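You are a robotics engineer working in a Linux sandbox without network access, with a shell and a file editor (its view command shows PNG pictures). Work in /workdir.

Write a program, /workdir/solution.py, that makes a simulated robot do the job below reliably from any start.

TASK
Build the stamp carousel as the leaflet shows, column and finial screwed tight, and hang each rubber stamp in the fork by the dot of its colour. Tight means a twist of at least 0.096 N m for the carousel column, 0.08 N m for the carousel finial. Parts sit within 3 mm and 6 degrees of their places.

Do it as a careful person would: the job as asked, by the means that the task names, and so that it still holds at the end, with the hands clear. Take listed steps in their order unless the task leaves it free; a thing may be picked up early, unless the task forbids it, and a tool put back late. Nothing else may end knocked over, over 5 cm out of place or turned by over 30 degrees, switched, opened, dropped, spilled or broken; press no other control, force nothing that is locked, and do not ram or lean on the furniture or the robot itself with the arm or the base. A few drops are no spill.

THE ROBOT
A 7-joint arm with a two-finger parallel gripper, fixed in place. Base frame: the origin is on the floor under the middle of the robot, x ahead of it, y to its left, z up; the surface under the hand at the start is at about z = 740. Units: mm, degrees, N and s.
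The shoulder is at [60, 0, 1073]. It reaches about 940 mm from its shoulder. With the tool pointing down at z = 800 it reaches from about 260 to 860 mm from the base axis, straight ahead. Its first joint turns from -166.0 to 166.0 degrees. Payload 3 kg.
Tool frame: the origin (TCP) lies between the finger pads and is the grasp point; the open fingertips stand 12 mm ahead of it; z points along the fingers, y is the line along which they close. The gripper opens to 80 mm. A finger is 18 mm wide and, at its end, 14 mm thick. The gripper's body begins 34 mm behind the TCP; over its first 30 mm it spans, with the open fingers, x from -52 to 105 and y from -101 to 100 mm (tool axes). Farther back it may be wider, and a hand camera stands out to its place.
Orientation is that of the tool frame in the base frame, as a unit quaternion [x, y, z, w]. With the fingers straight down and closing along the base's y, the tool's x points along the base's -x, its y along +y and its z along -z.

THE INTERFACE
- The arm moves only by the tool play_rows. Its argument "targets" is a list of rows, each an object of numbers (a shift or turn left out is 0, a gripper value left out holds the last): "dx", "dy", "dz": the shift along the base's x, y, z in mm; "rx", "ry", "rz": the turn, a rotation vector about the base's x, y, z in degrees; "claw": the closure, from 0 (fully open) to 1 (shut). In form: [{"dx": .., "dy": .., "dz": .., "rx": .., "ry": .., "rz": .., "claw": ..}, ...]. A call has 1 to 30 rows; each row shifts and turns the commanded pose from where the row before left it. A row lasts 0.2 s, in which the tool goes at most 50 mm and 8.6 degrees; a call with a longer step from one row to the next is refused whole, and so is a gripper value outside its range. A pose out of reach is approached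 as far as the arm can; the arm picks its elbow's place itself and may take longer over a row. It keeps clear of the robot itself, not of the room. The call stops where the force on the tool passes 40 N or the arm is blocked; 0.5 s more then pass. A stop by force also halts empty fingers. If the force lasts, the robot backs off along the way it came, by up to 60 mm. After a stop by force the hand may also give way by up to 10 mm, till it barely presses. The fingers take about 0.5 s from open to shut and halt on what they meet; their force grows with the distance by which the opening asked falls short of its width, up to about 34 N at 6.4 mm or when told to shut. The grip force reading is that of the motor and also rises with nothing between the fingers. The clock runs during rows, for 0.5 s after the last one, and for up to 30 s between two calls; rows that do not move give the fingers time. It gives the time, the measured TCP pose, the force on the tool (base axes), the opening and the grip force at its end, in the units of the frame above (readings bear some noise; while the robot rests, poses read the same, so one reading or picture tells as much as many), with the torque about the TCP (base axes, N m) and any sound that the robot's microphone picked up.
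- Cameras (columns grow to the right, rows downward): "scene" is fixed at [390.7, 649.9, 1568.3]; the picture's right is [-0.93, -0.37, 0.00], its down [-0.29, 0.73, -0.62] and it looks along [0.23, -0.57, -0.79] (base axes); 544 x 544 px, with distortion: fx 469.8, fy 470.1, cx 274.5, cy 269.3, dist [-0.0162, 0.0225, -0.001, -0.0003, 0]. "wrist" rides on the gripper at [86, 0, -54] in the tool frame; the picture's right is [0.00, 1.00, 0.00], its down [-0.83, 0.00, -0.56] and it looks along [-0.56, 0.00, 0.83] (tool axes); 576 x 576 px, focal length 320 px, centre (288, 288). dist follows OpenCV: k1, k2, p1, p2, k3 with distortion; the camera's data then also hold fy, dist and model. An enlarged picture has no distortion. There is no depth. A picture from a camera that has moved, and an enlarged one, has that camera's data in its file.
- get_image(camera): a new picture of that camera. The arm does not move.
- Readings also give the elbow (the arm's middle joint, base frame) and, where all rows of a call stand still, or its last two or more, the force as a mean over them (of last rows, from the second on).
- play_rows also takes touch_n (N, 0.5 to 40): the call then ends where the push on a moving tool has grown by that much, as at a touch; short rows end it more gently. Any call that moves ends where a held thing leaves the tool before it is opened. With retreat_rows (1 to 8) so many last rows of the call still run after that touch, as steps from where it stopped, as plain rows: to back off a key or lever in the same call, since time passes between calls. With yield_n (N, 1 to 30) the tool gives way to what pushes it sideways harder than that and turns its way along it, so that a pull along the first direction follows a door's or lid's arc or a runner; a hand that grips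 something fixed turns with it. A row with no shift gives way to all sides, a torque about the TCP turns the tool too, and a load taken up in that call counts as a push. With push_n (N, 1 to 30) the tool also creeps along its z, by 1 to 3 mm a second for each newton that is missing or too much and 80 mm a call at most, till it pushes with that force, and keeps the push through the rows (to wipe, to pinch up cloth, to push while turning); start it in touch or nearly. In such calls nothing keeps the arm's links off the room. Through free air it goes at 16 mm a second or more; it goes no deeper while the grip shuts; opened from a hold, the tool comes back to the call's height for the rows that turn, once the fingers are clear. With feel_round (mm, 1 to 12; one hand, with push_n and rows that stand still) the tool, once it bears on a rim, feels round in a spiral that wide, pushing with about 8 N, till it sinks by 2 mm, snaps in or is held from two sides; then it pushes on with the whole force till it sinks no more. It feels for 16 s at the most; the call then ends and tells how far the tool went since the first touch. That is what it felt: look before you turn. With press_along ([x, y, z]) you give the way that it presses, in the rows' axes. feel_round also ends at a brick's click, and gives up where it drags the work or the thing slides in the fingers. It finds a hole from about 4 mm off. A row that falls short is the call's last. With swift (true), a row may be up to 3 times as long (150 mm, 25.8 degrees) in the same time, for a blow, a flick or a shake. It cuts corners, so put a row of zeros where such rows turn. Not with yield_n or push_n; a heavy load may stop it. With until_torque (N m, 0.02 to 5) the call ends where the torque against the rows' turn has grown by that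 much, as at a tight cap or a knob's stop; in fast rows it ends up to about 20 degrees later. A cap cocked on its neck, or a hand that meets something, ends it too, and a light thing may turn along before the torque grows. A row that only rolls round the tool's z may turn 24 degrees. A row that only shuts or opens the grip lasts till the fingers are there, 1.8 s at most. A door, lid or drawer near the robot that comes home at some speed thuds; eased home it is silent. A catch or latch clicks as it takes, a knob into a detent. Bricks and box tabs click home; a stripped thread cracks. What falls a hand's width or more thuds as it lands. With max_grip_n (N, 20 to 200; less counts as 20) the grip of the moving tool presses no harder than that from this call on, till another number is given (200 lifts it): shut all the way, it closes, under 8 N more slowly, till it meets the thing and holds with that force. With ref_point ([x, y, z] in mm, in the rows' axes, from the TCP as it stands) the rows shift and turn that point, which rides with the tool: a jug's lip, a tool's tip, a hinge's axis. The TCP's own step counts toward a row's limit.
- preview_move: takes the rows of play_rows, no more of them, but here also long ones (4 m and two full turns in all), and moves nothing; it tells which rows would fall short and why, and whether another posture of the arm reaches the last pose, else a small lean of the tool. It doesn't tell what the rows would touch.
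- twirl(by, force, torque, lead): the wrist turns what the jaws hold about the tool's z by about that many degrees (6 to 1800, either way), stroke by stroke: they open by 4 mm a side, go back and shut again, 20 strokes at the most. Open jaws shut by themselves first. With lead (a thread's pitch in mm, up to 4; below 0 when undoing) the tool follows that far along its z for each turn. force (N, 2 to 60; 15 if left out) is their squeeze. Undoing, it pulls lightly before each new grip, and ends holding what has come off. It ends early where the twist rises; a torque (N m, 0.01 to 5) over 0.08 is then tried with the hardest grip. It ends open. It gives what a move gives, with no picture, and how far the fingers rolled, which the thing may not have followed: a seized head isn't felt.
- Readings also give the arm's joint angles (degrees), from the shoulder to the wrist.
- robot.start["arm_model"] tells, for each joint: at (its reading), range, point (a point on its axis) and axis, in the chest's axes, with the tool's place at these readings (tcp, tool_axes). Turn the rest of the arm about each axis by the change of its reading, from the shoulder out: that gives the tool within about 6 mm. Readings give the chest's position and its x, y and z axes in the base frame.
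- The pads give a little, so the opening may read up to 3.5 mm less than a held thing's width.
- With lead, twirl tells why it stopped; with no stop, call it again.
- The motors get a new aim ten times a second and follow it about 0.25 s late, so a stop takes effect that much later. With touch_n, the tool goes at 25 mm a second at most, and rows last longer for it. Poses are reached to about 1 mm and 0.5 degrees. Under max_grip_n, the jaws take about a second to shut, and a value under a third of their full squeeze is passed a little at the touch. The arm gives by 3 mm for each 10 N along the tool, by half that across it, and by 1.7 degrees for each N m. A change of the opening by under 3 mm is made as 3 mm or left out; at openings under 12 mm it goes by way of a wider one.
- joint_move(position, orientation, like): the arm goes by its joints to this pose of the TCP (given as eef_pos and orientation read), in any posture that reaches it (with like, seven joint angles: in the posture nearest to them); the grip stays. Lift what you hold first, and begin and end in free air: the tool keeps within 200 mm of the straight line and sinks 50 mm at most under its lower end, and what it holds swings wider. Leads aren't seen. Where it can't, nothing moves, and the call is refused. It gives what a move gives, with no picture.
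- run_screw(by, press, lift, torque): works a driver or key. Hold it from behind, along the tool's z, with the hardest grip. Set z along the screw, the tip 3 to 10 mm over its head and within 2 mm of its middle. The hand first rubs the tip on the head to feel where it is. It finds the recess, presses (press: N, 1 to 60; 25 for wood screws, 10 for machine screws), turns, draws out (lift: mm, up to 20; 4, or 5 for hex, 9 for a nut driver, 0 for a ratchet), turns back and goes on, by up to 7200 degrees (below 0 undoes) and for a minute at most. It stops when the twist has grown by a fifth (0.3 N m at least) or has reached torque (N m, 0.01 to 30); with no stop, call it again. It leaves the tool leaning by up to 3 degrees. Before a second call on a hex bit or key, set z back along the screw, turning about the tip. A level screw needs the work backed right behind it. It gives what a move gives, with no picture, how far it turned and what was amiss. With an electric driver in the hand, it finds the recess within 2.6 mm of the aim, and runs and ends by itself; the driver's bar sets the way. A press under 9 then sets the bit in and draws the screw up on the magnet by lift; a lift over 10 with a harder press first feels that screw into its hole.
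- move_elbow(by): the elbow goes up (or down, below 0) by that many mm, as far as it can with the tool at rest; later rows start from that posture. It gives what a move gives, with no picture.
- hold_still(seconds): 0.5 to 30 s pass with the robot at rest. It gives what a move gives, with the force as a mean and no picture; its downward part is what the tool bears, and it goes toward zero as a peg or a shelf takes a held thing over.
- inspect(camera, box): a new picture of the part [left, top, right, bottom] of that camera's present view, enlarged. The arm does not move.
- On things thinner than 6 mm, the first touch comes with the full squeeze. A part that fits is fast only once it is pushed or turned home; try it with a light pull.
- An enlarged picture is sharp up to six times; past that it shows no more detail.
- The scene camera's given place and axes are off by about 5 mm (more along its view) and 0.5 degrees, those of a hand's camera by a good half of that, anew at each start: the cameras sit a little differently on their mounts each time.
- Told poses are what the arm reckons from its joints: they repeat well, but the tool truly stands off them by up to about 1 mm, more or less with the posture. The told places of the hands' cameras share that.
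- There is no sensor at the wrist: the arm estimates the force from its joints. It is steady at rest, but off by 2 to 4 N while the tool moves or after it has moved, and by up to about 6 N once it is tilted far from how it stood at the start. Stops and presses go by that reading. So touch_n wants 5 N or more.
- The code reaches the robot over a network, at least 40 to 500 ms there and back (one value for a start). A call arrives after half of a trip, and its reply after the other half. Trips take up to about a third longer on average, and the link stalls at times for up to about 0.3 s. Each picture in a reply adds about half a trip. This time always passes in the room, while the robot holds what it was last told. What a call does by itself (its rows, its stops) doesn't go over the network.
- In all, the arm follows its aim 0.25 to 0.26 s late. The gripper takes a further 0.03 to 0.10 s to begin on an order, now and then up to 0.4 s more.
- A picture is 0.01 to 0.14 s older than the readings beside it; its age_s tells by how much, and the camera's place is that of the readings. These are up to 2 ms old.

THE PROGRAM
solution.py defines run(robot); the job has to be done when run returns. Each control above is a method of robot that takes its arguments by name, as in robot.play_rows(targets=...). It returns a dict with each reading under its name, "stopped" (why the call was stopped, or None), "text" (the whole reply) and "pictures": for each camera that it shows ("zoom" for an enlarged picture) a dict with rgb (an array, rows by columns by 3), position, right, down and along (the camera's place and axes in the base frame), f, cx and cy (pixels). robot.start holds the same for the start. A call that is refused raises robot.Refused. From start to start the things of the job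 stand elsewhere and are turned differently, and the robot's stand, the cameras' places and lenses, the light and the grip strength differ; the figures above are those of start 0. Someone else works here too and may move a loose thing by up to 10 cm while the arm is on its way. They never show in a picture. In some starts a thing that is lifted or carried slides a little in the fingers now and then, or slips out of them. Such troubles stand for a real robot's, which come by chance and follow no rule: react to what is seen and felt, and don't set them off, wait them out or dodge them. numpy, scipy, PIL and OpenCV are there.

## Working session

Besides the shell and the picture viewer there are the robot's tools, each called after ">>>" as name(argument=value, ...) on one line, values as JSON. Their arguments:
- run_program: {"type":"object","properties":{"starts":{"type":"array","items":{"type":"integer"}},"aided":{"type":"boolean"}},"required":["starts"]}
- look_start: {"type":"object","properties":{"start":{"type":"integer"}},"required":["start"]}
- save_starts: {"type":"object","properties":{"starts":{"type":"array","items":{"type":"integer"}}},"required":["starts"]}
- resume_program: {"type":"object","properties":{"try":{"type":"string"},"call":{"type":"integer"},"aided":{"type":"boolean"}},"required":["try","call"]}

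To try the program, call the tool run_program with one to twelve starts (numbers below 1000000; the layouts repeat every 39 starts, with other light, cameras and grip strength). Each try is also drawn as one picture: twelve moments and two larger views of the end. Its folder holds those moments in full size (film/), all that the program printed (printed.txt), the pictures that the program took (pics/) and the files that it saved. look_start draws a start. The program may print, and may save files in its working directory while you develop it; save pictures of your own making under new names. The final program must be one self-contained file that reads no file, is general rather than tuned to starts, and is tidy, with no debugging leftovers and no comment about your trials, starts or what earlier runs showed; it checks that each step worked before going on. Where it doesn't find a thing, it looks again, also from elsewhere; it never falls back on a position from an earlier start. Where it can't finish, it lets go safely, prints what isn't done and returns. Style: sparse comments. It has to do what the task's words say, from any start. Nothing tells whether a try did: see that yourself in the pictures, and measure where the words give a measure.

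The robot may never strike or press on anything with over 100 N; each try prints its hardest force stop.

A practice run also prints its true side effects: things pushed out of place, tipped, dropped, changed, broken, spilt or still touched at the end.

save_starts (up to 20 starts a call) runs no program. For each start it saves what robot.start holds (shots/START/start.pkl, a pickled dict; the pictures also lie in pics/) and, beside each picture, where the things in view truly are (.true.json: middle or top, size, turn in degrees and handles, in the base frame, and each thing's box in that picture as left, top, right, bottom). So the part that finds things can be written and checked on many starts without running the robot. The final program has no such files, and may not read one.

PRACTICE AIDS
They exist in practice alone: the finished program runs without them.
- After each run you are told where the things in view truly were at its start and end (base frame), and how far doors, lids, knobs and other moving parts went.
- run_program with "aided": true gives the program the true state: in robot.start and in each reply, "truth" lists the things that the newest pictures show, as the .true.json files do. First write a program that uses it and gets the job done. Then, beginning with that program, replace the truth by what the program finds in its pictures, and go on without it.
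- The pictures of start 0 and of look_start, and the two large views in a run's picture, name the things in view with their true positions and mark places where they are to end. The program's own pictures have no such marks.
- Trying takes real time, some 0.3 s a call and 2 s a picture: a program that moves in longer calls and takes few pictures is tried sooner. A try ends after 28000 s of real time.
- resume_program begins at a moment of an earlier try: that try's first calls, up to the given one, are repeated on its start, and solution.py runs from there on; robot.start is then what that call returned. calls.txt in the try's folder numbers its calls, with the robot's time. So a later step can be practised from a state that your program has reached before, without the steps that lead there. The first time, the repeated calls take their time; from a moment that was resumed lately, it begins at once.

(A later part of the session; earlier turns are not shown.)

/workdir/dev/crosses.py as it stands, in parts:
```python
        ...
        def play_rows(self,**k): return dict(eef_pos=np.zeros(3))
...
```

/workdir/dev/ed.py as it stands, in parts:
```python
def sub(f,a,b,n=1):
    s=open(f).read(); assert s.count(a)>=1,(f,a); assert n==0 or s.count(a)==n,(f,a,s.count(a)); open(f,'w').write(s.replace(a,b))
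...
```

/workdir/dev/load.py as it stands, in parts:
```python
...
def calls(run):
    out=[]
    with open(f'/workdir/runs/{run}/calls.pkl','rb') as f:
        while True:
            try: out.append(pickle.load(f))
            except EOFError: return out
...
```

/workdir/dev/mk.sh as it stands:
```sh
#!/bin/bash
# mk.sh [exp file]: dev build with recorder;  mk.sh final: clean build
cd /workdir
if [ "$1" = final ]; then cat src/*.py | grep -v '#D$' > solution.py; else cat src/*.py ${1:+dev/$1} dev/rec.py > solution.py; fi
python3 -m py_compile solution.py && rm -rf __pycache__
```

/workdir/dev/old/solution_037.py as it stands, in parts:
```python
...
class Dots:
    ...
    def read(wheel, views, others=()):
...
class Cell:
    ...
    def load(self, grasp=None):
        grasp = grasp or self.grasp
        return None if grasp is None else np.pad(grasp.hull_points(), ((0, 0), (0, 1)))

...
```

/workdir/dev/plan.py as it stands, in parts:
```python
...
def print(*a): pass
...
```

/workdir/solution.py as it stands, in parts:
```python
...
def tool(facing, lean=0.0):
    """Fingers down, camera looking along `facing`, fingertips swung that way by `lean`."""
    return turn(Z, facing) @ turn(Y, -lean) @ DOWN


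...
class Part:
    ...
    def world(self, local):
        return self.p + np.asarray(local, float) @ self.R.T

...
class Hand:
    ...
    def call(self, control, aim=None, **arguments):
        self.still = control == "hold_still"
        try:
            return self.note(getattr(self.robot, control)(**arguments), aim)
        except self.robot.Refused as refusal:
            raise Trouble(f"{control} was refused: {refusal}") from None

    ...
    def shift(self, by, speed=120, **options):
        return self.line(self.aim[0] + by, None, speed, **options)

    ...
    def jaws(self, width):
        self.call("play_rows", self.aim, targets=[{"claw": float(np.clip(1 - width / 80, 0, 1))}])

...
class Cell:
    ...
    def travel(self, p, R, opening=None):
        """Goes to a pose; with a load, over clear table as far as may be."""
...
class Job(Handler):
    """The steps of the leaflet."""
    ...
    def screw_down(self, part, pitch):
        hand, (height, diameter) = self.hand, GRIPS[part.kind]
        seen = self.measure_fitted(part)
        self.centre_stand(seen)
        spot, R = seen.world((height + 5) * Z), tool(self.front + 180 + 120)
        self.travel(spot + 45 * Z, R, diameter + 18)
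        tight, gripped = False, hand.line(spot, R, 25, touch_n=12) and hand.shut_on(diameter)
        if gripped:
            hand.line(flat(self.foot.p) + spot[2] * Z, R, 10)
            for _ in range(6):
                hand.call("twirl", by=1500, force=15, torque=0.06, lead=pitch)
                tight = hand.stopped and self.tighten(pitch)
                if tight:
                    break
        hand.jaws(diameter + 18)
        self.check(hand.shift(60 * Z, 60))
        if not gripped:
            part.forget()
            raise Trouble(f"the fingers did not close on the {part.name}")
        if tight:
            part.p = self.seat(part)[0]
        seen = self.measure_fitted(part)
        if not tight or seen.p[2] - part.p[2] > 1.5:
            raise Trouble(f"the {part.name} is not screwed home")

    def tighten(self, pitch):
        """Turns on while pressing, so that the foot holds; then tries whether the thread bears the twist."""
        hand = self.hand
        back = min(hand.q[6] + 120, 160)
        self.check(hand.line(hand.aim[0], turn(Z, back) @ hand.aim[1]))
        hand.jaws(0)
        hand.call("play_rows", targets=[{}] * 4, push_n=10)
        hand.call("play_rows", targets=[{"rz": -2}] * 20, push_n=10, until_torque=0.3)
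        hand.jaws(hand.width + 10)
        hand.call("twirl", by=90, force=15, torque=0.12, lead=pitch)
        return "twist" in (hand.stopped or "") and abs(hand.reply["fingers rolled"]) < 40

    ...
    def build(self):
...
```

```bash
cd /workdir && for s in runs/037_* runs/038_*; do python3 - $s <<'EOF'
import sys,re
L=[l.split() for l in open(sys.argv[1]+'/calls.txt') if l[0].isdigit()]
out=[]
for i,l in enumerate(L):
    if l[3]=='twirl' and L[i-1][3]!='twirl' and i>6 and L[i-6][3]=='twirl':
        out.append('%.1f'%(float(L[i-2][1])-float(L[i-3][1])))
print(sys.argv[1][5:],out,end=' | ')
EOF
done; echo; sed -n 100,108p runs/038_start113/calls.txt; grep -h -A1 ' press ' runs/036_*/log.txt | cut -c1-170 | head -60
cat > dev/exp_tight.py <<'EOF'
import numpy as np
def yaw(robot):
    seen = {t["name"]: t for t in robot.get_image(camera="scene")["truth"]} if isinstance(robot.start.get("truth", []), list) else {t["name"]: t for t in robot.get_image(camera="scene")["truth"]["things"]}
    return [(seen[n]["centre"][2], seen[n]["yaw"]) for n in ("carousel column", "carousel foot") if n in seen]
def mean(robot, n=24):
    R = [robot.hold_still(seconds=0.5) for _ in range(n)]
    T = np.array([r["wrist_torque"][2] for r in R])
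    return "Tz %.3f sd %.3f Fz %.1f q7 %.1f" % (T.mean(), T.std(), R[-1]["wrist_force"][2], R[-1]["joint angles"][6])
def run(robot):
    print(robot.start["text"][:600])
    print("as left", yaw(robot), mean(robot))
    robot.play_rows(targets=[{"rz": 8}] * 10)
    for k in range(3):
        robot.play_rows(targets=[{"rz": -1}] * 4)
        print("free", mean(robot))
    robot.play_rows(targets=[{"claw": 1}])
    robot.play_rows(targets=[{"dz": -0.6}] * 5)
    print("shut", yaw(robot), mean(robot))
    for k in range(14):
        robot.play_rows(targets=[{"rz": -1}] * 4)
        print("turn", 4 * k + 4, yaw(robot), mean(robot))
    robot.play_rows(targets=[{"claw": 0.5}])
    print("open", yaw(robot), mean(robot))
EOF
cp dev/exp_tight.py solution.py
```

```text
037_start100 ['5.6', '5.5'] | 037_start101 ['5.9', '6.7'] | 037_start102 ['5.0', '5.3'] | 037_start103 ['5.3', '3.7'] | 037_start104 ['1.5', '5.4'] | 037_start105 ['6.6', '3.6'] | 037_start106 ['5.5', '4.4'] | 037_start107 ['4.5', '2.0'] | 037_start108 ['4.1', '3.0'] | 037_start109 ['3.7', '4.2'] | 037_start110 ['4.9', '6.0'] | 037_start111 ['6.7', '7.3'] | 038_start112 ['3.9', '4.7'] | 038_start113 ['2.1', '3.6'] | 038_start114 ['1.4', '6.9'] | 038_start115 ['7.4', '3.8'] | 038_start116 ['5.1', '6.5'] | 038_start117 ['4.4', '7.1'] | 038_start118 ['6.6', '5.5'] | 038_start119 ['6.1', '3.1'] | 038_start120 ['3.3', '5.8'] | 038_start121 ['3.3', '2.9'] | 038_start122 ['5.0', '3.1'] | 038_start123 ['6.8', '5.2'] | 
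100 279.0 s twirl
101 283.9 s play_rows
102 284.9 s play_rows
103 286.3 s play_rows
104 288.4 s play_rows
105 289.4 s play_rows
106 300.4 s twirl
107 301.4 s play_rows
108 303.5 s play_rows
[103]    press [658.8 198.  890.2] -106.6 stopped in row 8: the torque grew by the amount asked; the c
[105]    proof [658.9 198.  890.4] -102.8 the twist at the wrist rose to the torque asked for 2.0
--
[439]    press [582.6 261.2 920.7] -85.3 stopped in row 17: the torque grew by the amount asked; the 
[441]    proof [582.6 260.9 921.1] -82.5 the twist at the wrist rose to the torque asked for 2.0
--
[105]    press [659.9 200.3 892.1] -93.0 stopped in row 14: the torque grew by the amount asked; the 
[107]    proof [659.5 200.7 892.1] -92.9 the twist at the wrist rose to the torque asked for 0.0
--
[491]    press [582.9 264.5 922.2] -100.7 stopped in row 9: the torque grew by the amount asked; the c
[493]    proof [583.  264.2 922.3] -99.2 the twist at the wrist rose to the torque asked for 1.0
--
[104]    press [ 610.2 -197.7  893.4] -88.7 stopped in row 15: the torque grew by the amount asked; the 
[106]    proof [ 609.6 -199.2  893.4] -87.6 the twist at the wrist rose to the torque asked for 2.0
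--
[353]    press [ 610.6 -196.3  921. ] -84.8 stopped in row 18: the torque grew by the amount asked; the 
[355]    proof [ 610.5 -196.3  921. ] -82.9 the twist at the wrist rose to the torque asked for 2.0
--
[101]    press [610.1 199.3 891.2] -81.4 stopped in row 18: the torque grew by the amount asked; the 
[103]    proof [610.2 198.9 891.2] -77.8 the twist at the wrist rose to the torque asked for 2.0
--
[352]    press [610.2 200.  922.2] -110.0 stopped in row 4: the torque grew by the amount asked; the c
[354]    proof [610.  200.1 922.4] -89.5 the twist at the wrist rose to the torque asked for 18.0
--
[98]    press [643.2 361.  893.6] -103.1 stopped in row 9: the torque grew by the amount asked; the c
[100]    proof [643.2 361.  893.7] -102.1 the twist at the wrist rose to the torque asked for 1.0
--
[304]    press [643.9 360.  921.8] -86.8 stopped in row 12: the torque grew by the amount asked; the 
[306]    proof [643.6 360.3 921.8] -87.0 the twist at the wrist rose to the torque asked for 0.0
--
[106]    press [501.7 500.2 892.3] -87.0 stopped in row 15: the torque grew by the amount asked; the 
[108]    proof [501.7 499.9 892.2] -78.6 the twist at the wrist rose to the torque asked for 2.0
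--
[464]    press [501.4 500.9 920.3] -75.1 
[466]    proof [501.4 500.4 920.5] -72.9 the twist at the wrist rose to the torque asked for 2.0
--
[102]    press [610.6 198.6 893.7] -75.4 
[104]    proof [610.4 198.9 893.7] -67.7 the twist at the wrist rose to the torque asked for 2.0
--
[321]    press [610.7 199.2 925.3] -98.2 stopped in row 11: the torque grew by the amount asked; the 
[323]    proof [610.9 198.7 925.3] -95.7 the twist at the wrist rose to the torque asked for 2.0
--
[104]    press [709.7 199.7 893.9] -75.4 
[106]    proof [709.6 199.4 893.9] -70.8 the twist at the wrist rose to the torque asked for 2.0
--
[299]    press [710.  199.2 920.7] -84.7 stopped in row 16: the torque grew by the amount asked; the 
[301]    proof [710.1 199.1 920.8] -84.4 the twist at the wrist rose to the torque asked for 0.0
--
[105]    press [659.4 151.  893.6] -107.0 stopped in row 5: the torque grew by the amount asked; the c
[107]    proof [659.6 150.3 893.8] -103.0 the twist at the wrist rose to the torque asked for 1.0
--
[316]    press [659.7 150.7 921.6] -107.0 stopped in row 5: the torque grew by the amount asked; the c
[318]    proof [659.9 150.2 921.7] -102.6 the twist at the wrist rose to the torque asked for 2.0
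--
[105]    press [643.3 360.2 891.2] -57.0 
[107]    proof [642.3 360.  891.3] -27.8 the twist at the wrist rose to the torque asked for 30.0
--
[284]    press [643.6 360.5 918.7] -82.6 stopped in row 17: the torque grew by the amount asked; the 
[286]    proof [643.1 361.  918.8] -78.3 the twist at the wrist rose to the torque asked for 1.0
--
```

>>> resume_program(try="038_start113", call=100, aided=true)

```text
start 113: the program ran to its end; ended at 813 s after 518 calls; force stops 0; side effects: none; picture: runs/040_start113/film.png
truly, at the start (base frame, mm): carousel wheel middle [651.0, 530.0, 755.0], turned -145.0 degrees; brass collar middle [390.0, 461.0, 744.0], turned 98.0 degrees; red rubber stamp middle [577.0, -99.0, 776.0], turned -133.0 degrees; orange rubber stamp middle [688.0, -62.0, 776.0], turned -86.0 degrees; yellow rubber stamp middle [489.0, 103.0, 776.0], turned 55.0 degrees; green rubber stamp middle [516.0, 4.0, 776.0], turned -15.0 degrees; blue rubber stamp middle [714.0, 152.0, 776.0], turned 115.0 degrees; purple rubber stamp middle [759.0, 69.0, 776.0], turned -121.0 degrees; pink rubber stamp middle [596.0, -40.0, 776.0], turned -31.0 degrees; brown rubber stamp middle [462.0, -219.0, 776.0], turned 173.0 degrees; black rubber stamp middle [639.0, -214.0, 776.0], turned -159.0 degrees; white rubber stamp middle [398.0, 48.0, 776.0], turned -113.0 degrees; carousel column middle [384.0, 301.0, 757.0], turned 95.0 degrees; carousel finial middle [404.0, 515.0, 755.0], turned 140.0 degrees; carousel foot middle [610.0, 200.0, 761.0], turned -90.0 degrees
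truly, at the end (base frame, mm): carousel wheel middle [651.0, 530.0, 755.0], turned -145.0 degrees; brass collar middle [390.0, 461.0, 744.0], turned 98.0 degrees; red rubber stamp middle [577.0, -99.0, 776.0], turned -133.0 degrees; orange rubber stamp middle [688.0, -62.0, 776.0], turned -86.0 degrees; yellow rubber stamp middle [489.0, 103.0, 776.0], turned 55.0 degrees; green rubber stamp middle [516.0, 4.0, 776.0], turned -15.0 degrees; blue rubber stamp middle [714.0, 152.0, 776.0], turned 115.0 degrees; purple rubber stamp middle [759.0, 69.0, 776.0], turned -121.0 degrees; pink rubber stamp middle [596.0, -40.0, 776.0], turned -31.0 degrees; brown rubber stamp middle [462.0, -219.0, 776.0], turned 173.0 degrees; black rubber stamp middle [639.0, -214.0, 776.0], turned -159.0 degrees; white rubber stamp middle [398.0, 48.0, 776.0], turned -113.0 degrees; carousel column middle [610.0, 200.0, 843.0], turned -3.0 degrees; carousel finial middle [404.0, 515.0, 755.0], turned 140.0 degrees; carousel foot middle [610.0, 200.0, 761.0], turned -91.0 degrees; carousel leaflet middle [921.0, 306.0, 873.0], turned -93.0 degrees
time_s: 279.0
eef_pos: [609.7, 200.7, 891.7]
orientation: [-0.021, 1.0, 0.0, 0.002]
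wrist_force: [1.6, -2.6, 1.2]
mean force: [1.6, -2.62, 1.26]
wrist_torque: [0.27, 0.27, 0.1]
width: 17.0
finger_force: 0.0
joint angles: [25.1, 20.5, -5.1, 119.8, 2.7, 39.6, 15.8]
elbow: [232.8, 72.9, 1339.8]
chest position: [0.0, 0.1, 1072.9]
chest axes: [[1.0, 0.0, 0.0], [0.0, 1.0, 0.0], [0.0, 0.0, 1.0]]
fingers rolled: 244.0
strokes: 8
stopped: the twist at the wrist rose to the torque asked for
as left [(844.0, 18.0), (761.0, -90.0)] Tz 0.097 sd 0.005 Fz 1.2 q7 15.8
free Tz 0.056 sd 0.005 Fz 2.0 q7 -55.6
free Tz 0.061 sd 0.003 Fz 2.0 q7 -51.8
free Tz 0.056 sd 0.006 Fz 1.4 q7 -48.4
shut [(844.0, 18.0), (761.0, -90.0)] Tz 0.185 sd 0.005 Fz 7.7 q7 -47.9
turn 4 [(844.0, 14.0), (761.0, -90.0)] Tz 0.071 sd 0.011 Fz 7.8 q7 -44.5
turn 8 [(844.0, 11.0), (761.0, -90.0)] Tz 0.168 sd 0.013 Fz 8.0 q7 -40.7
turn 12 [(844.0, 7.0), (761.0, -90.0)] Tz 0.010 sd 0.015 Fz 6.6 q7 -36.9
turn 16 [(844.0, 4.0), (761.0, -90.0)] Tz -0.014 sd 0.016 Fz 4.9 q7 -33.4
turn 20 [(844.0, 1.0), (761.0, -90.0)] Tz 0.036 sd 0.018 Fz 4.9 q7 -29.4
turn 24 [(843.0, -3.0), (761.0, -90.0)] Tz -0.016 sd 0.029 Fz 3.6 q7 -25.4
turn 28 [(843.0, -3.0), (761.0, -90.0)] Tz 0.098 sd 0.031 Fz 4.8 q7 -21.6
turn 32 [(843.0, -3.0), (761.0, -90.0)] Tz -0.076 sd 0.032 Fz 4.7 q7 -17.9
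turn 36 [(843.0, -3.0), (761.0, -90.0)] Tz -0.236 sd 0.029 Fz 4.3 q7 -14.2
turn 40 [(843.0, -3.0), (761.0, -91.0)] Tz 0.112 sd 0.031 Fz 5.7 q7 -10.8
turn 44 [(843.0, -3.0), (761.0, -91.0)] Tz 0.062 sd 0.030 Fz 4.7 q7 -6.5
turn 48 [(843.0, -3.0), (761.0, -91.0)] Tz 0.250 sd 0.032 Fz 4.9 q7 -3.0
turn 52 [(843.0, -3.0), (761.0, -91.0)] Tz 0.132 sd 0.034 Fz 5.0 q7 0.9
turn 56 [(843.0, -3.0), (761.0, -91.0)] Tz -0.057 sd 0.033 Fz 3.3 q7 4.8
open [(843.0, -3.0), (761.0, -91.0)] Tz 0.196 sd 0.006 Fz 0.2 q7 4.8
```

```bash
cd /workdir && cp dev/old/solution_037.py solution.py && md5sum solution.py
```

```text
e7f3076977a6c894a4d11cc00982e712  solution.py
```

```bash
cd /workdir && cat > dev/exp_tight.py <<'EOF'
import numpy as np
def yaw(robot):
    seen = {}
    for c in ("scene", "wrist"):
        t = robot.get_image(camera=c)["truth"]
        seen.update({x["name"]: x for x in (t if isinstance(t, list) else t["things"])})
    return [(n[9:], seen[n]["centre"][2], seen[n]["yaw"]) for n in ("carousel finial", "carousel column", "carousel foot") if n in seen and (n != "carousel finial" or seen[n]["centre"][2] > 800)]
def run(robot):
    print("as left", yaw(robot))
    for rep in range(2):
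        q7 = robot.hold_still(seconds=0.5)["joint angles"][6]
        robot.play_rows(targets=[{"rz": (q7 - 15) / 15}] * 15)
        robot.play_rows(targets=[{"claw": 1}])
        r = robot.play_rows(targets=[{"rz": 2}] * 30)
        robot.play_rows(targets=[{"claw": 1 - (r["width"] + 10) / 80}])
        print("undone", yaw(robot))
        for torque in ((0.02, 0.04, 0.06, 0.08, 0.1, 0.12, 0.15, 0.2, 0.25) if rep == 0 else (0.12, 0.12, 0.16, 0.16, 0.2, 0.2)):
            r = robot.twirl(by=90, force=15, torque=torque, lead=1.25)
            print(torque, yaw(robot), r["fingers rolled"], r.get("strokes"), r["time_s"], r["stopped"], r.get("sound"))
EOF
cp dev/exp_tight.py solution.py
```

```text
(no output)
```

>>> resume_program(try="038_start113", call=100, aided=true)

```text
start 113: the program ran to its end; ended at 496 s after 61 calls; force stops 0; side effects: carousel column is still touched; picture: runs/041_start113/film.png
truly, at the start (base frame, mm): carousel wheel middle [651.0, 530.0, 755.0], turned -145.0 degrees; brass collar middle [390.0, 461.0, 744.0], turned 98.0 degrees; red rubber stamp middle [577.0, -99.0, 776.0], turned -133.0 degrees; orange rubber stamp middle [688.0, -62.0, 776.0], turned -86.0 degrees; yellow rubber stamp middle [489.0, 103.0, 776.0], turned 55.0 degrees; green rubber stamp middle [516.0, 4.0, 776.0], turned -15.0 degrees; blue rubber stamp middle [714.0, 152.0, 776.0], turned 115.0 degrees; purple rubber stamp middle [759.0, 69.0, 776.0], turned -121.0 degrees; pink rubber stamp middle [596.0, -40.0, 776.0], turned -31.0 degrees; brown rubber stamp middle [462.0, -219.0, 776.0], turned 173.0 degrees; black rubber stamp middle [639.0, -214.0, 776.0], turned -159.0 degrees; white rubber stamp middle [398.0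, 48.0, 776.0], turned -113.0 degrees; carousel column middle [384.0, 301.0, 757.0], turned 95.0 degrees; carousel finial middle [404.0, 515.0, 755.0], turned 140.0 degrees; carousel foot middle [610.0, 200.0, 761.0], turned -90.0 degrees
truly, at the end (base frame, mm): carousel wheel middle [651.0, 530.0, 755.0], turned -145.0 degrees; brass collar middle [390.0, 461.0, 744.0], turned 98.0 degrees; red rubber stamp middle [577.0, -99.0, 776.0], turned -133.0 degrees; orange rubber stamp middle [688.0, -62.0, 776.0], turned -86.0 degrees; yellow rubber stamp middle [489.0, 103.0, 776.0], turned 55.0 degrees; green rubber stamp middle [516.0, 4.0, 776.0], turned -15.0 degrees; blue rubber stamp middle [714.0, 152.0, 776.0], turned 115.0 degrees; purple rubber stamp middle [759.0, 69.0, 776.0], turned -121.0 degrees; pink rubber stamp middle [596.0, -40.0, 776.0], turned -31.0 degrees; brown rubber stamp middle [462.0, -219.0, 776.0], turned 173.0 degrees; black rubber stamp middle [639.0, -214.0, 776.0], turned -159.0 degrees; white rubber stamp middle [398.0, 48.0, 776.0], turned -113.0 degrees; carousel column middle [608.0, 195.0, 843.0], turned -31.0 degrees; carousel finial middle [404.0, 515.0, 755.0], turned 140.0 degrees; carousel foot middle [608.0, 195.0, 761.0], turned -119.0 degrees; carousel leaflet middle [921.0, 306.0, 873.0], turned -93.0 degrees
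as left [('column', 844.0, 18.0), ('foot', 761.0, -90.0)]
undone [('column', 844.0, 77.0), ('foot', 761.0, -90.0)]
0.02 [('column', 844.0, 23.0), ('foot', 761.0, -90.0)] 48.0 2 307.7 the twist at the wrist rose to the torque asked for None
0.04 [('column', 844.0, 19.0), ('foot', 761.0, -90.0)] 1.0 2 318.3 the twist at the wrist rose to the torque asked for None
0.06 [('column', 844.0, 15.0), ('foot', 761.0, -90.0)] 2.0 2 329.0 the twist at the wrist rose to the torque asked for None
0.08 [('column', 844.0, 2.0), ('foot', 761.0, -90.0)] 2.0 2 340.3 the twist at the wrist rose to the torque asked for None
0.1 [('column', 844.0, 0.0), ('foot', 761.0, -90.0)] 1.0 2 351.2 the twist at the wrist rose to the torque asked for None
0.12 [('column', 843.0, -2.0), ('foot', 761.0, -90.0)] 2.0 2 362.2 the twist at the wrist rose to the torque asked for None
0.15 [('column', 843.0, -2.0), ('foot', 761.0, -90.0)] 0.0 2 373.1 the twist at the wrist rose to the torque asked for None
0.2 [('column', 843.0, -6.0), ('foot', 761.0, -94.0)] 90.0 2 381.0 None None
0.25 [('column', 843.0, -15.0), ('foot', 761.0, -103.0)] 90.0 2 402.2 None None
undone [('column', 844.0, 44.0), ('foot', 761.0, -96.0)]
0.12 [('column', 844.0, 5.0), ('foot', 761.0, -96.0)] 32.0 2 428.2 the twist at the wrist rose to the torque asked for None
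0.12 [('column', 844.0, 6.0), ('foot', 761.0, -96.0)] 2.0 2 438.8 the twist at the wrist rose to the torque asked for None
0.16 [('column', 844.0, -9.0), ('foot', 761.0, -100.0)] 17.0 2 451.2 the twist at the wrist rose to the torque asked for None
0.16 [('column', 843.0, -13.0), ('foot', 761.0, -100.0)] 2.0 2 462.0 the twist at the wrist rose to the torque asked for None
0.2 [('column', 843.0, -18.0), ('foot', 761.0, -106.0)] 90.0 2 469.9 None None
0.2 [('column', 843.0, -31.0), ('foot', 761.0, -119.0)] 61.0 2 495.5 the grip shut on nothing None
```

```bash
cd /workdir && cp dev/old/solution_037.py solution.py && md5sum solution.py
```

```text
e7f3076977a6c894a4d11cc00982e712  solution.py
```

```bash
cd /workdir && cat > dev/exp_tight.py <<'EOF'
import numpy as np
def yaw(robot):
    seen = {}
    for c in ("scene", "wrist"):
        t = robot.get_image(camera=c)["truth"]
        seen.update({x["name"]: x for x in (t if isinstance(t, list) else t["things"])})
    return [(n[9:12], seen[n]["centre"][2], seen[n]["yaw"]) for n in ("carousel finial", "carousel column", "carousel foot") if n in seen]
def heard(r):
    return [l for l in r["text"].splitlines() if "sound" in l or "heard" in l or "crack" in l]
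def centre(robot, goal):
    q7 = robot.hold_still(seconds=0.5)["joint angles"][6]
    robot.play_rows(targets=[{"rz": (q7 - goal) / 20}] * 20)
def run(robot):
    print(robot.start["eef_pos"], robot.start["stopped"], robot.start.get("fingers rolled"))
    print("as left", yaw(robot))
    centre(robot, -120)
    robot.play_rows(targets=[{"claw": 1}])
    robot.play_rows(targets=[{}] * 4, push_n=10)
    for k in range(16):
        r = robot.play_rows(targets=[{"rz": -2.5}] * 2, push_n=10)
        print("turn", 5 * k + 5, yaw(robot), "q7", r["joint angles"][6], "T", r["wrist_torque"][2], "Fz", r["wrist_force"][2], r["stopped"], heard(r))
    r = robot.play_rows(targets=[{"rz": 2}] * 30)
    robot.play_rows(targets=[{"claw": 1 - (r["width"] + 10) / 80}])
    print("undone", yaw(robot))
    for torque in (0.02, 0.04, 0.06, 0.06, 0.1, 0.12, 0.15, 0.2, 0.25):
        r = robot.twirl(by=90, force=15, torque=torque, lead=1.0)
        print(torque, yaw(robot), r["fingers rolled"], r["stopped"], heard(r))
    centre(robot, -120)
    robot.play_rows(targets=[{"claw": 1}])
    robot.play_rows(targets=[{}] * 4, push_n=28)
    for k in range(8):
        r = robot.play_rows(targets=[{"rz": -2.5}] * 4, push_n=28)
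        print("hard", 10 * k + 10, yaw(robot), "q7", r["joint angles"][6], "T", r["wrist_torque"][2], "Fz", r["wrist_force"][2], r["stopped"], heard(r))
    robot.play_rows(targets=[{"claw": 0.4}])
EOF
cp dev/exp_tight.py solution.py
```

```text
(no output)
```

>>> resume_program(try="038_start113", call=315, aided=true)

```text
start 113: the program ran to its end; ended at 969 s after 114 calls; force stops 0; side effects: carousel finial is still touched; picture: runs/042_start113/film.png
truly, at the start (base frame, mm): carousel wheel middle [651.0, 530.0, 755.0], turned -145.0 degrees; brass collar middle [390.0, 461.0, 744.0], turned 98.0 degrees; red rubber stamp middle [577.0, -99.0, 776.0], turned -133.0 degrees; orange rubber stamp middle [688.0, -62.0, 776.0], turned -86.0 degrees; yellow rubber stamp middle [489.0, 103.0, 776.0], turned 55.0 degrees; green rubber stamp middle [516.0, 4.0, 776.0], turned -15.0 degrees; blue rubber stamp middle [714.0, 152.0, 776.0], turned 115.0 degrees; purple rubber stamp middle [759.0, 69.0, 776.0], turned -121.0 degrees; pink rubber stamp middle [596.0, -40.0, 776.0], turned -31.0 degrees; brown rubber stamp middle [462.0, -219.0, 776.0], turned 173.0 degrees; black rubber stamp middle [639.0, -214.0, 776.0], turned -159.0 degrees; white rubber stamp middle [398.0, 48.0, 776.0], turned -113.0 degrees; carousel column middle [384.0, 301.0, 757.0], turned 95.0 degrees; carousel finial middle [404.0, 515.0, 755.0], turned 140.0 degrees; carousel foot middle [610.0, 200.0, 761.0], turned -90.0 degrees
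truly, at the end (base frame, mm): carousel wheel middle [609.0, 204.0, 884.0], turned -40.0 degrees; brass collar middle [609.0, 204.0, 904.0], turned 22.0 degrees; red rubber stamp middle [577.0, -99.0, 776.0], turned -133.0 degrees; orange rubber stamp middle [688.0, -62.0, 776.0], turned -86.0 degrees; yellow rubber stamp middle [489.0, 103.0, 776.0], turned 55.0 degrees; green rubber stamp middle [516.0, 4.0, 776.0], turned -15.0 degrees; blue rubber stamp middle [780.0, -29.0, 776.0], turned 5.0 degrees; purple rubber stamp middle [759.0, 69.0, 776.0], turned -121.0 degrees; pink rubber stamp middle [596.0, -40.0, 776.0], turned -31.0 degrees; brown rubber stamp middle [462.0, -219.0, 776.0], turned 173.0 degrees; black rubber stamp middle [639.0, -214.0, 776.0], turned -159.0 degrees; white rubber stamp middle [398.0, 48.0, 776.0], turned -113.0 degrees; carousel finial middle [608.0, 204.0, 924.0], turned -120.0 degrees; carousel foot middle [611.0, 203.0, 762.0], turned -131.0 degrees; carousel leaflet middle [921.0, 306.0, 873.0], turned -93.0 degrees
 Fz 8.3 None []
turn 40 [('fin', 923.0, -79.0), ('foo', 761.0, -90.0)] q7 -75.1 T 0.37 Fz 8.0 None []
turn 45 [('fin', 923.0, -79.0), ('foo', 761.0, -90.0)] q7 -69.7 T 0.2 Fz 10.8 None []
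turn 50 [('fin', 923.0, -79.0), ('foo', 761.0, -90.0)] q7 -65.5 T 0.34 Fz 8.8 None []
turn 55 [('fin', 923.0, -79.0), ('foo', 761.0, -90.0)] q7 -60.5 T 0.42 Fz 10.1 None []
turn 60 [('fin', 923.0, -79.0), ('foo', 761.0, -90.0)] q7 -56.1 T 0.29 Fz 8.9 None []
turn 65 [('fin', 923.0, -79.0), ('foo', 761.0, -90.0)] q7 -51.2 T 0.28 Fz 9.5 None []
turn 70 [('fin', 923.0, -79.0), ('foo', 761.0, -90.0)] q7 -46.1 T 0.28 Fz 8.1 None []
turn 75 [('fin', 923.0, -79.0), ('foo', 761.0, -90.0)] q7 -41.5 T 0.2 Fz 8.3 None []
turn 80 [('fin', 923.0, -79.0), ('foo', 761.0, -90.0)] q7 -36.8 T 0.22 Fz 11.1 None []
undone [('fin', 923.0, -21.0), ('foo', 761.0, -90.0)]
0.02 [('fin', 923.0, -54.0), ('foo', 761.0, -90.0)] 30.0 the twist at the wrist rose to the torque asked for []
0.04 [('fin', 923.0, -60.0), ('foo', 761.0, -90.0)] 2.0 the twist at the wrist rose to the torque asked for []
0.06 [('fin', 923.0, -63.0), ('foo', 761.0, -90.0)] 2.0 the twist at the wrist rose to the torque asked for []
0.06 [('fin', 923.0, -65.0), ('foo', 761.0, -90.0)] 1.0 the twist at the wrist rose to the torque asked for []
0.1 [('fin', 923.0, -68.0), ('foo', 761.0, -90.0)] 2.0 the twist at the wrist rose to the torque asked for []
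0.12 [('fin', 923.0, -73.0), ('foo', 761.0, -90.0)] 2.0 the twist at the wrist rose to the torque asked for []
0.15 [('fin', 923.0, -79.0), ('foo', 761.0, -90.0)] 2.0 the twist at the wrist rose to the torque asked for []
0.2 [('fin', 923.0, -79.0), ('foo', 761.0, -90.0)] 2.0 the twist at the wrist rose to the torque asked for []
0.25 [('fin', 923.0, -79.0), ('foo', 761.0, -90.0)] 90.0 None []
hard 10 [('fin', 923.0, -79.0), ('foo', 761.0, -90.0)] q7 -102.8 T 0.59 Fz 22.4 None []
hard 20 [('fin', 923.0, -79.0), ('foo', 761.0, -90.0)] q7 -94.0 T 0.71 Fz 26.8 None []
hard 30 [('fin', 923.0, -80.0), ('foo', 761.0, -90.0)] q7 -84.2 T 0.78 Fz 30.2 None []
hard 40 [('fin', 923.0, -82.0), ('foo', 761.0, -93.0)] q7 -75.2 T 0.94 Fz 26.1 None []
hard 50 [('fin', 923.0, -90.0), ('foo', 761.0, -100.0)] q7 -66.4 T 1.47 Fz 28.1 None []
hard 60 [('fin', 923.0, -99.0), ('foo', 761.0, -109.0)] q7 -57.3 T 1.61 Fz 27.9 None []
hard 70 [('fin', 923.0, -108.0), ('foo', 761.0, -119.0)] q7 -47.7 T 1.38 Fz 27.8 None []
hard 80 [('fin', 923.0, -118.0), ('foo', 761.0, -128.0)] q7 -38.1 T 1.37 Fz 26.7 None []
```

```bash
cd /workdir && cp dev/old/solution_037.py solution.py && md5sum solution.py
```

```text
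e7f3076977a6c894a4d11cc00982e712  solution.py
```

```bash
cd /workdir && head -14 runs/042_start113/printed.txt
```

```text
[610.0, 200.3, 924.0] the twist at the wrist rose to the torque asked for 12.0
as left [('fin', 923.0, -47.0), ('col', 844.0, 14.0), ('foo', 761.0, -90.0)]
turn 5 [('fin', 923.0, -52.0), ('col', 844.0, 13.0), ('foo', 761.0, -90.0)] q7 -107.7 T 0.13 Fz 9.1 None []
turn 10 [('fin', 923.0, -56.0), ('foo', 761.0, -90.0)] q7 -103.3 T 0.07 Fz 8.0 None []
turn 15 [('fin', 923.0, -61.0), ('foo', 761.0, -90.0)] q7 -98.3 T 0.2 Fz 10.4 None []
turn 20 [('fin', 923.0, -66.0), ('foo', 761.0, -90.0)] q7 -93.8 T 0.18 Fz 10.5 None []
turn 25 [('fin', 923.0, -71.0), ('foo', 761.0, -90.0)] q7 -89.2 T 0.08 Fz 9.7 None []
turn 30 [('fin', 923.0, -75.0), ('foo', 761.0, -90.0)] q7 -84.3 T 0.28 Fz 11.8 None []
turn 35 [('fin', 923.0, -79.0), ('foo', 761.0, -90.0)] q7 -79.3 T 0.23 Fz 8.3 None []
turn 40 [('fin', 923.0, -79.0), ('foo', 761.0, -90.0)] q7 -75.1 T 0.37 Fz 8.0 None []
turn 45 [('fin', 923.0, -79.0), ('foo', 761.0, -90.0)] q7 -69.7 T 0.2 Fz 10.8 None []
turn 50 [('fin', 923.0, -79.0), ('foo', 761.0, -90.0)] q7 -65.5 T 0.34 Fz 8.8 None []
turn 55 [('fin', 923.0, -79.0), ('foo', 761.0, -90.0)] q7 -60.5 T 0.42 Fz 10.1 None []
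turn 60 [('fin', 923.0, -79.0), ('foo', 761.0, -90.0)] q7 -56.1 T 0.29 Fz 8.9 None []
```

```bash
cd /workdir && export OMP_NUM_THREADS=1 && cat dev/rec.py dev/ed.py && python3 - <<'EOF'
exec(open('/workdir/dev/load.py').read())
out=[]
for d in sorted(glob.glob('/workdir/runs/03[3-6]_*')):
    run=d.split('/')[-1]
    try: C=calls(run)
    except Exception: continue
    f=[r['finger_force'] for n,k,r in C[:200] if isinstance(r,dict) and 'finger_force' in r]
    out.append((round(max(f),1),run))
print(sorted(out))
EOF
```

```text
import builtins, time
CAP, _t0 = 2400, time.time()
class Capped(BaseException): pass
_log = open('log.txt', 'w')
_calls = []
_said = []


def print(*words):
    builtins.print(f'[{len(_calls)}]', *words, file=_log, flush=True)
    if not str(words[0]).startswith('   ') and (_said.append(str(words)) or _said.count(str(words)) < 3):
        builtins.print(f'[{len(_calls)}]', *[str(w)[:130] for w in words])


class Recorder:
    def __init__(self, robot):
        self.robot, self.start, self.Refused = robot, robot.start, robot.Refused
        self.truth = {t['name']: t for t in robot.start.get('truth', [])}
        self.out = open('calls.pkl', 'wb')
        self.put(('start', {}, robot.start))

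    def put(self, item):
        import pickle
        name, kw, r = item
        if isinstance(r, dict):
            r = dict(r)
            if name != 'start':
                r['pictures'] = {c: {k: v for k, v in p.items() if k != 'rgb'} for c, p in r['pictures'].items()}
                _calls.append(name)
        else:
            _calls.append(name)
        pickle.dump((name, kw, r), self.out); self.out.flush()

    def __getattr__(self, name):
        def call(**kw):
            if len(_calls) > CAP or time.time() - _t0 > 10000: raise Capped()
            try:
                r = (inject(self, name, kw) if 'inject' in globals() else None) or getattr(self.robot, name)(**kw)
            except self.robot.Refused as e:
                self.put((name, kw, str(e))); print('   refused', name, e); raise
            self.put((name, kw, r))
            for t in r.get('truth', []): self.truth[t['name']] = t
            for k in r:
                if 'sound' in k or 'hear' in k: print('SOUND', k, r[k])
            return r
        return call


def verdict(T):
    c = np.array(T['carousel finial']['centre'])
    print('V', ' '.join(f"{k.split()[1][:3]} {T[k]['centre'][2]:.0f}/{np.hypot(*(np.array(T[k]['centre']) - c)[:2]):.0f}" for k in
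                        ('carousel column', 'carousel wheel', 'brass collar', 'carousel finial') if k in T))
    rows = []
    for colour in PAINTS:
        if colour + ' rubber stamp' not in T: continue
        t = T[colour + ' rubber stamp']; d = np.array(t['centre']) - c
        rows.append((np.hypot(*d[:2]), t['centre'][2], wrap(t['yaw'] - 90 - bearing(d)), t['tilt'], (bearing(d) - T['carousel wheel']['yaw']) % 360 / 36))
    rows = np.array(rows)
    print('V r %.1f..%.1f z %d..%d yaw %.0f..%.0f tilt %d' % (*rows[:, 0][[rows[:, 0].argmin(), rows[:, 0].argmax()]], rows[:, 1].min(), rows[:, 1].max(), rows[:, 2].min(), rows[:, 2].max(), rows[:, 3].max()),
          'forks', ' '.join('%.1f' % v for v in rows[:, 4]))
    print('   radii', rows[:, 0], rows[:, 2])


np.set_printoptions(precision=2, suppress=True, linewidth=200)
_run = globals().get('run')


def run(robot):
    global _t0
    _t0 = time.time()
    rec, t0 = Recorder(robot), time.process_time()
    try:
        (globals().get('experiment') or _run)(rec)
        if rec.truth:
            rec.get_image(camera='scene')
            verdict(rec.truth)
    except Capped:
        print('CAPPED')
    finally:
        rec.out.close()
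        print('cpu', round(time.process_time() - t0), 'calls', len(_calls))


def revive(robot, name):
    import pickle
    S = pickle.load(open(f'/workdir/dev/state_{name}.pkl', 'rb'))
    robot.start = S['start']
    job = Job(robot)
    job.hand.note(robot.hold_still(seconds=0.5))
    for part in job.parts:
        vars(part).update(S['parts'][part.name])
    job.dots = Dots.__new__(Dots); vars(job.dots).update(S['dots']); vars(job.camera).update(S['camera'])
    job.table, job.top, job.undone, job.home = S['table'], S['top'], S['undone'], S['home']
    if S['held']:
        job.held = next(p for p in job.parts if p.name == S['held']); job.grasp = job.held.at(*S['grasp'])
    return job
def sub(f,a,b,n=1):
    s=open(f).read(); assert s.count(a)>=1,(f,a); assert n==0 or s.count(a)==n,(f,a,s.count(a)); open(f,'w').write(s.replace(a,b))
A,B,V,D,H,J=('/workdir/src/'+n+'.py' for n in ('a_base','b_arm','c_vision','d_cell','e_handle','f_job'))
def between(f,a,b,new):
    s=open(f).read(); i=s.index(a); j=s.index(b,i) if b else len(s); open(f,'w').write(s[:i]+new+s[j:])
[(20.4, '033_start12'), (20.6, '034_start12'), (21.6, '036_start58'), (22.9, '034_start38'), (23.7, '036_start67'), (24.5, '034_start24'), (24.5, '035_start39'), (24.8, '036_start49'), (25.5, '036_start59'), (25.7, '036_start76'), (26.4, '035_start46'), (26.6, '035_start33'), (26.6, '035_start35'), (29.7, '035_start34'), (30.8, '035_start41'), (31.5, '035_start40'), (31.6, '034_start32'), (34.7, '036_start3'), (35.5, '034_start31'), (35.6, '036_start56'), (36.6, '035_start36'), (37.5, '034_start25'), (38.6, '035_start43'), (39.7, '036_start65'), (39.8, '036_start66'), (40.5, '035_start44'), (41.5, '034_start30'), (42.7, '036_start48'), (42.8, '035_start45'), (43.6, '034_start29'), (43.7, '036_start81'), (44.7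, '035_start42'), (44.7, '036_start42')]
```

```bash
cd /workdir && export OMP_NUM_THREADS=1 && python3 - <<'EOF'
exec(open('dev/ed.py').read())
sub(J, "tight = hand.stopped and self.tighten(pitch)", "tight = hand.stopped and all(self.tighten(pitch) for _ in range(2))")
sub(J, '''"""Turns on while pressing, so that the foot holds; then tries whether the thread bears the twist."""''',
 '''"""Turns till the pads slip, pressing so that the foot holds; then tries whether the thread bears the twist."""''')
sub(J, '''targets=[{"rz": -2}] * 20, push_n=10, until_torque=0.3)''', '''targets=[{"rz": -2.5}] * 24, push_n=10)''')
EOF
cat > dev/inj4.py <<'EOF'

def _yaws(job):
    seen = {}
    for c in ("scene", "wrist"):
        seen.update({x["name"]: x for x in job.hand.robot.get_image(camera=c)["truth"]})
    return " ".join("%s %d" % (n[9:12], seen[n]["yaw"]) for n in ("carousel finial", "carousel column", "carousel foot", "carousel wheel") if n in seen)


_tighten, _trace = Job.tighten, []


def _logged(self, pitch):
    before = _yaws(self)
    ok = _tighten(self, pitch)
    _trace.append(f"{pitch}: {before} -> {_yaws(self)} z {self.hand.p[2]:.0f} rolled {self.hand.reply['fingers rolled']:.0f} {ok}")
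    return ok


def _hard(self, *a):
    global TIME_LIMIT
    if TIME_LIMIT < 1:
        return
    hand = self.hand
    spot, R = self.finial.world(14 * Z), tool(self.front + 180 + 120)
    before = _yaws(self)
    self.travel(spot + 45 * Z, R, 43)
    hand.line(spot, R, 25, touch_n=12)
    hand.jaws(0)
    grip = hand.reply["finger_force"]
    hand.call("play_rows", targets=[{}] * 4, push_n=28)
    hand.call("play_rows", targets=[{"rz": -2.5}] * 26, push_n=28)
    torque = hand.reply["wrist_torque"][2]
    hand.jaws(43)
    hand.shift(60 * Z, 60)
    self.travel(*self.home)
    for line in _trace:
        builtins.print(line)
    builtins.print(f"HARD grip {grip} torque {torque}: {before} -> {_yaws(self)}")
    TIME_LIMIT = 0


def experiment(robot):
    job = Job(robot)
    job.build()
    robot.truth = {}


Job.tighten, Job.hang_all = _logged, _hard
EOF
dev/mk.sh inj4.py && grep -n -A14 'def tighten' solution.py
```

```text
1892:    def tighten(self, pitch):
1893-        """Turns till the pads slip, pressing so that the foot holds; then tries whether the thread bears the twist."""
1894-        hand = self.hand
1895-        back = min(hand.q[6] + 120, 160)
1896-        self.check(hand.line(hand.aim[0], turn(Z, back) @ hand.aim[1]))
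1897-        hand.jaws(0)
1898-        hand.call("play_rows", targets=[{}] * 4, push_n=10)
1899-        hand.call("play_rows", targets=[{"rz": -2.5}] * 24, push_n=10)
1900-        print("   press", hand.p, hand.q[6], (hand.stopped or "")[:60])  #D
1901-        hand.jaws(hand.width + 10)
1902-        hand.call("twirl", by=90, force=15, torque=0.12, lead=pitch)
1903-        print("   proof", hand.p, hand.q[6], hand.stopped, hand.reply.get("fingers rolled"))  #D
1904-        return "twist" in (hand.stopped or "") and abs(hand.reply["fingers rolled"]) < 40
1905-
1906-    def fit_screwed(self, part, least_depth, pitch):
```

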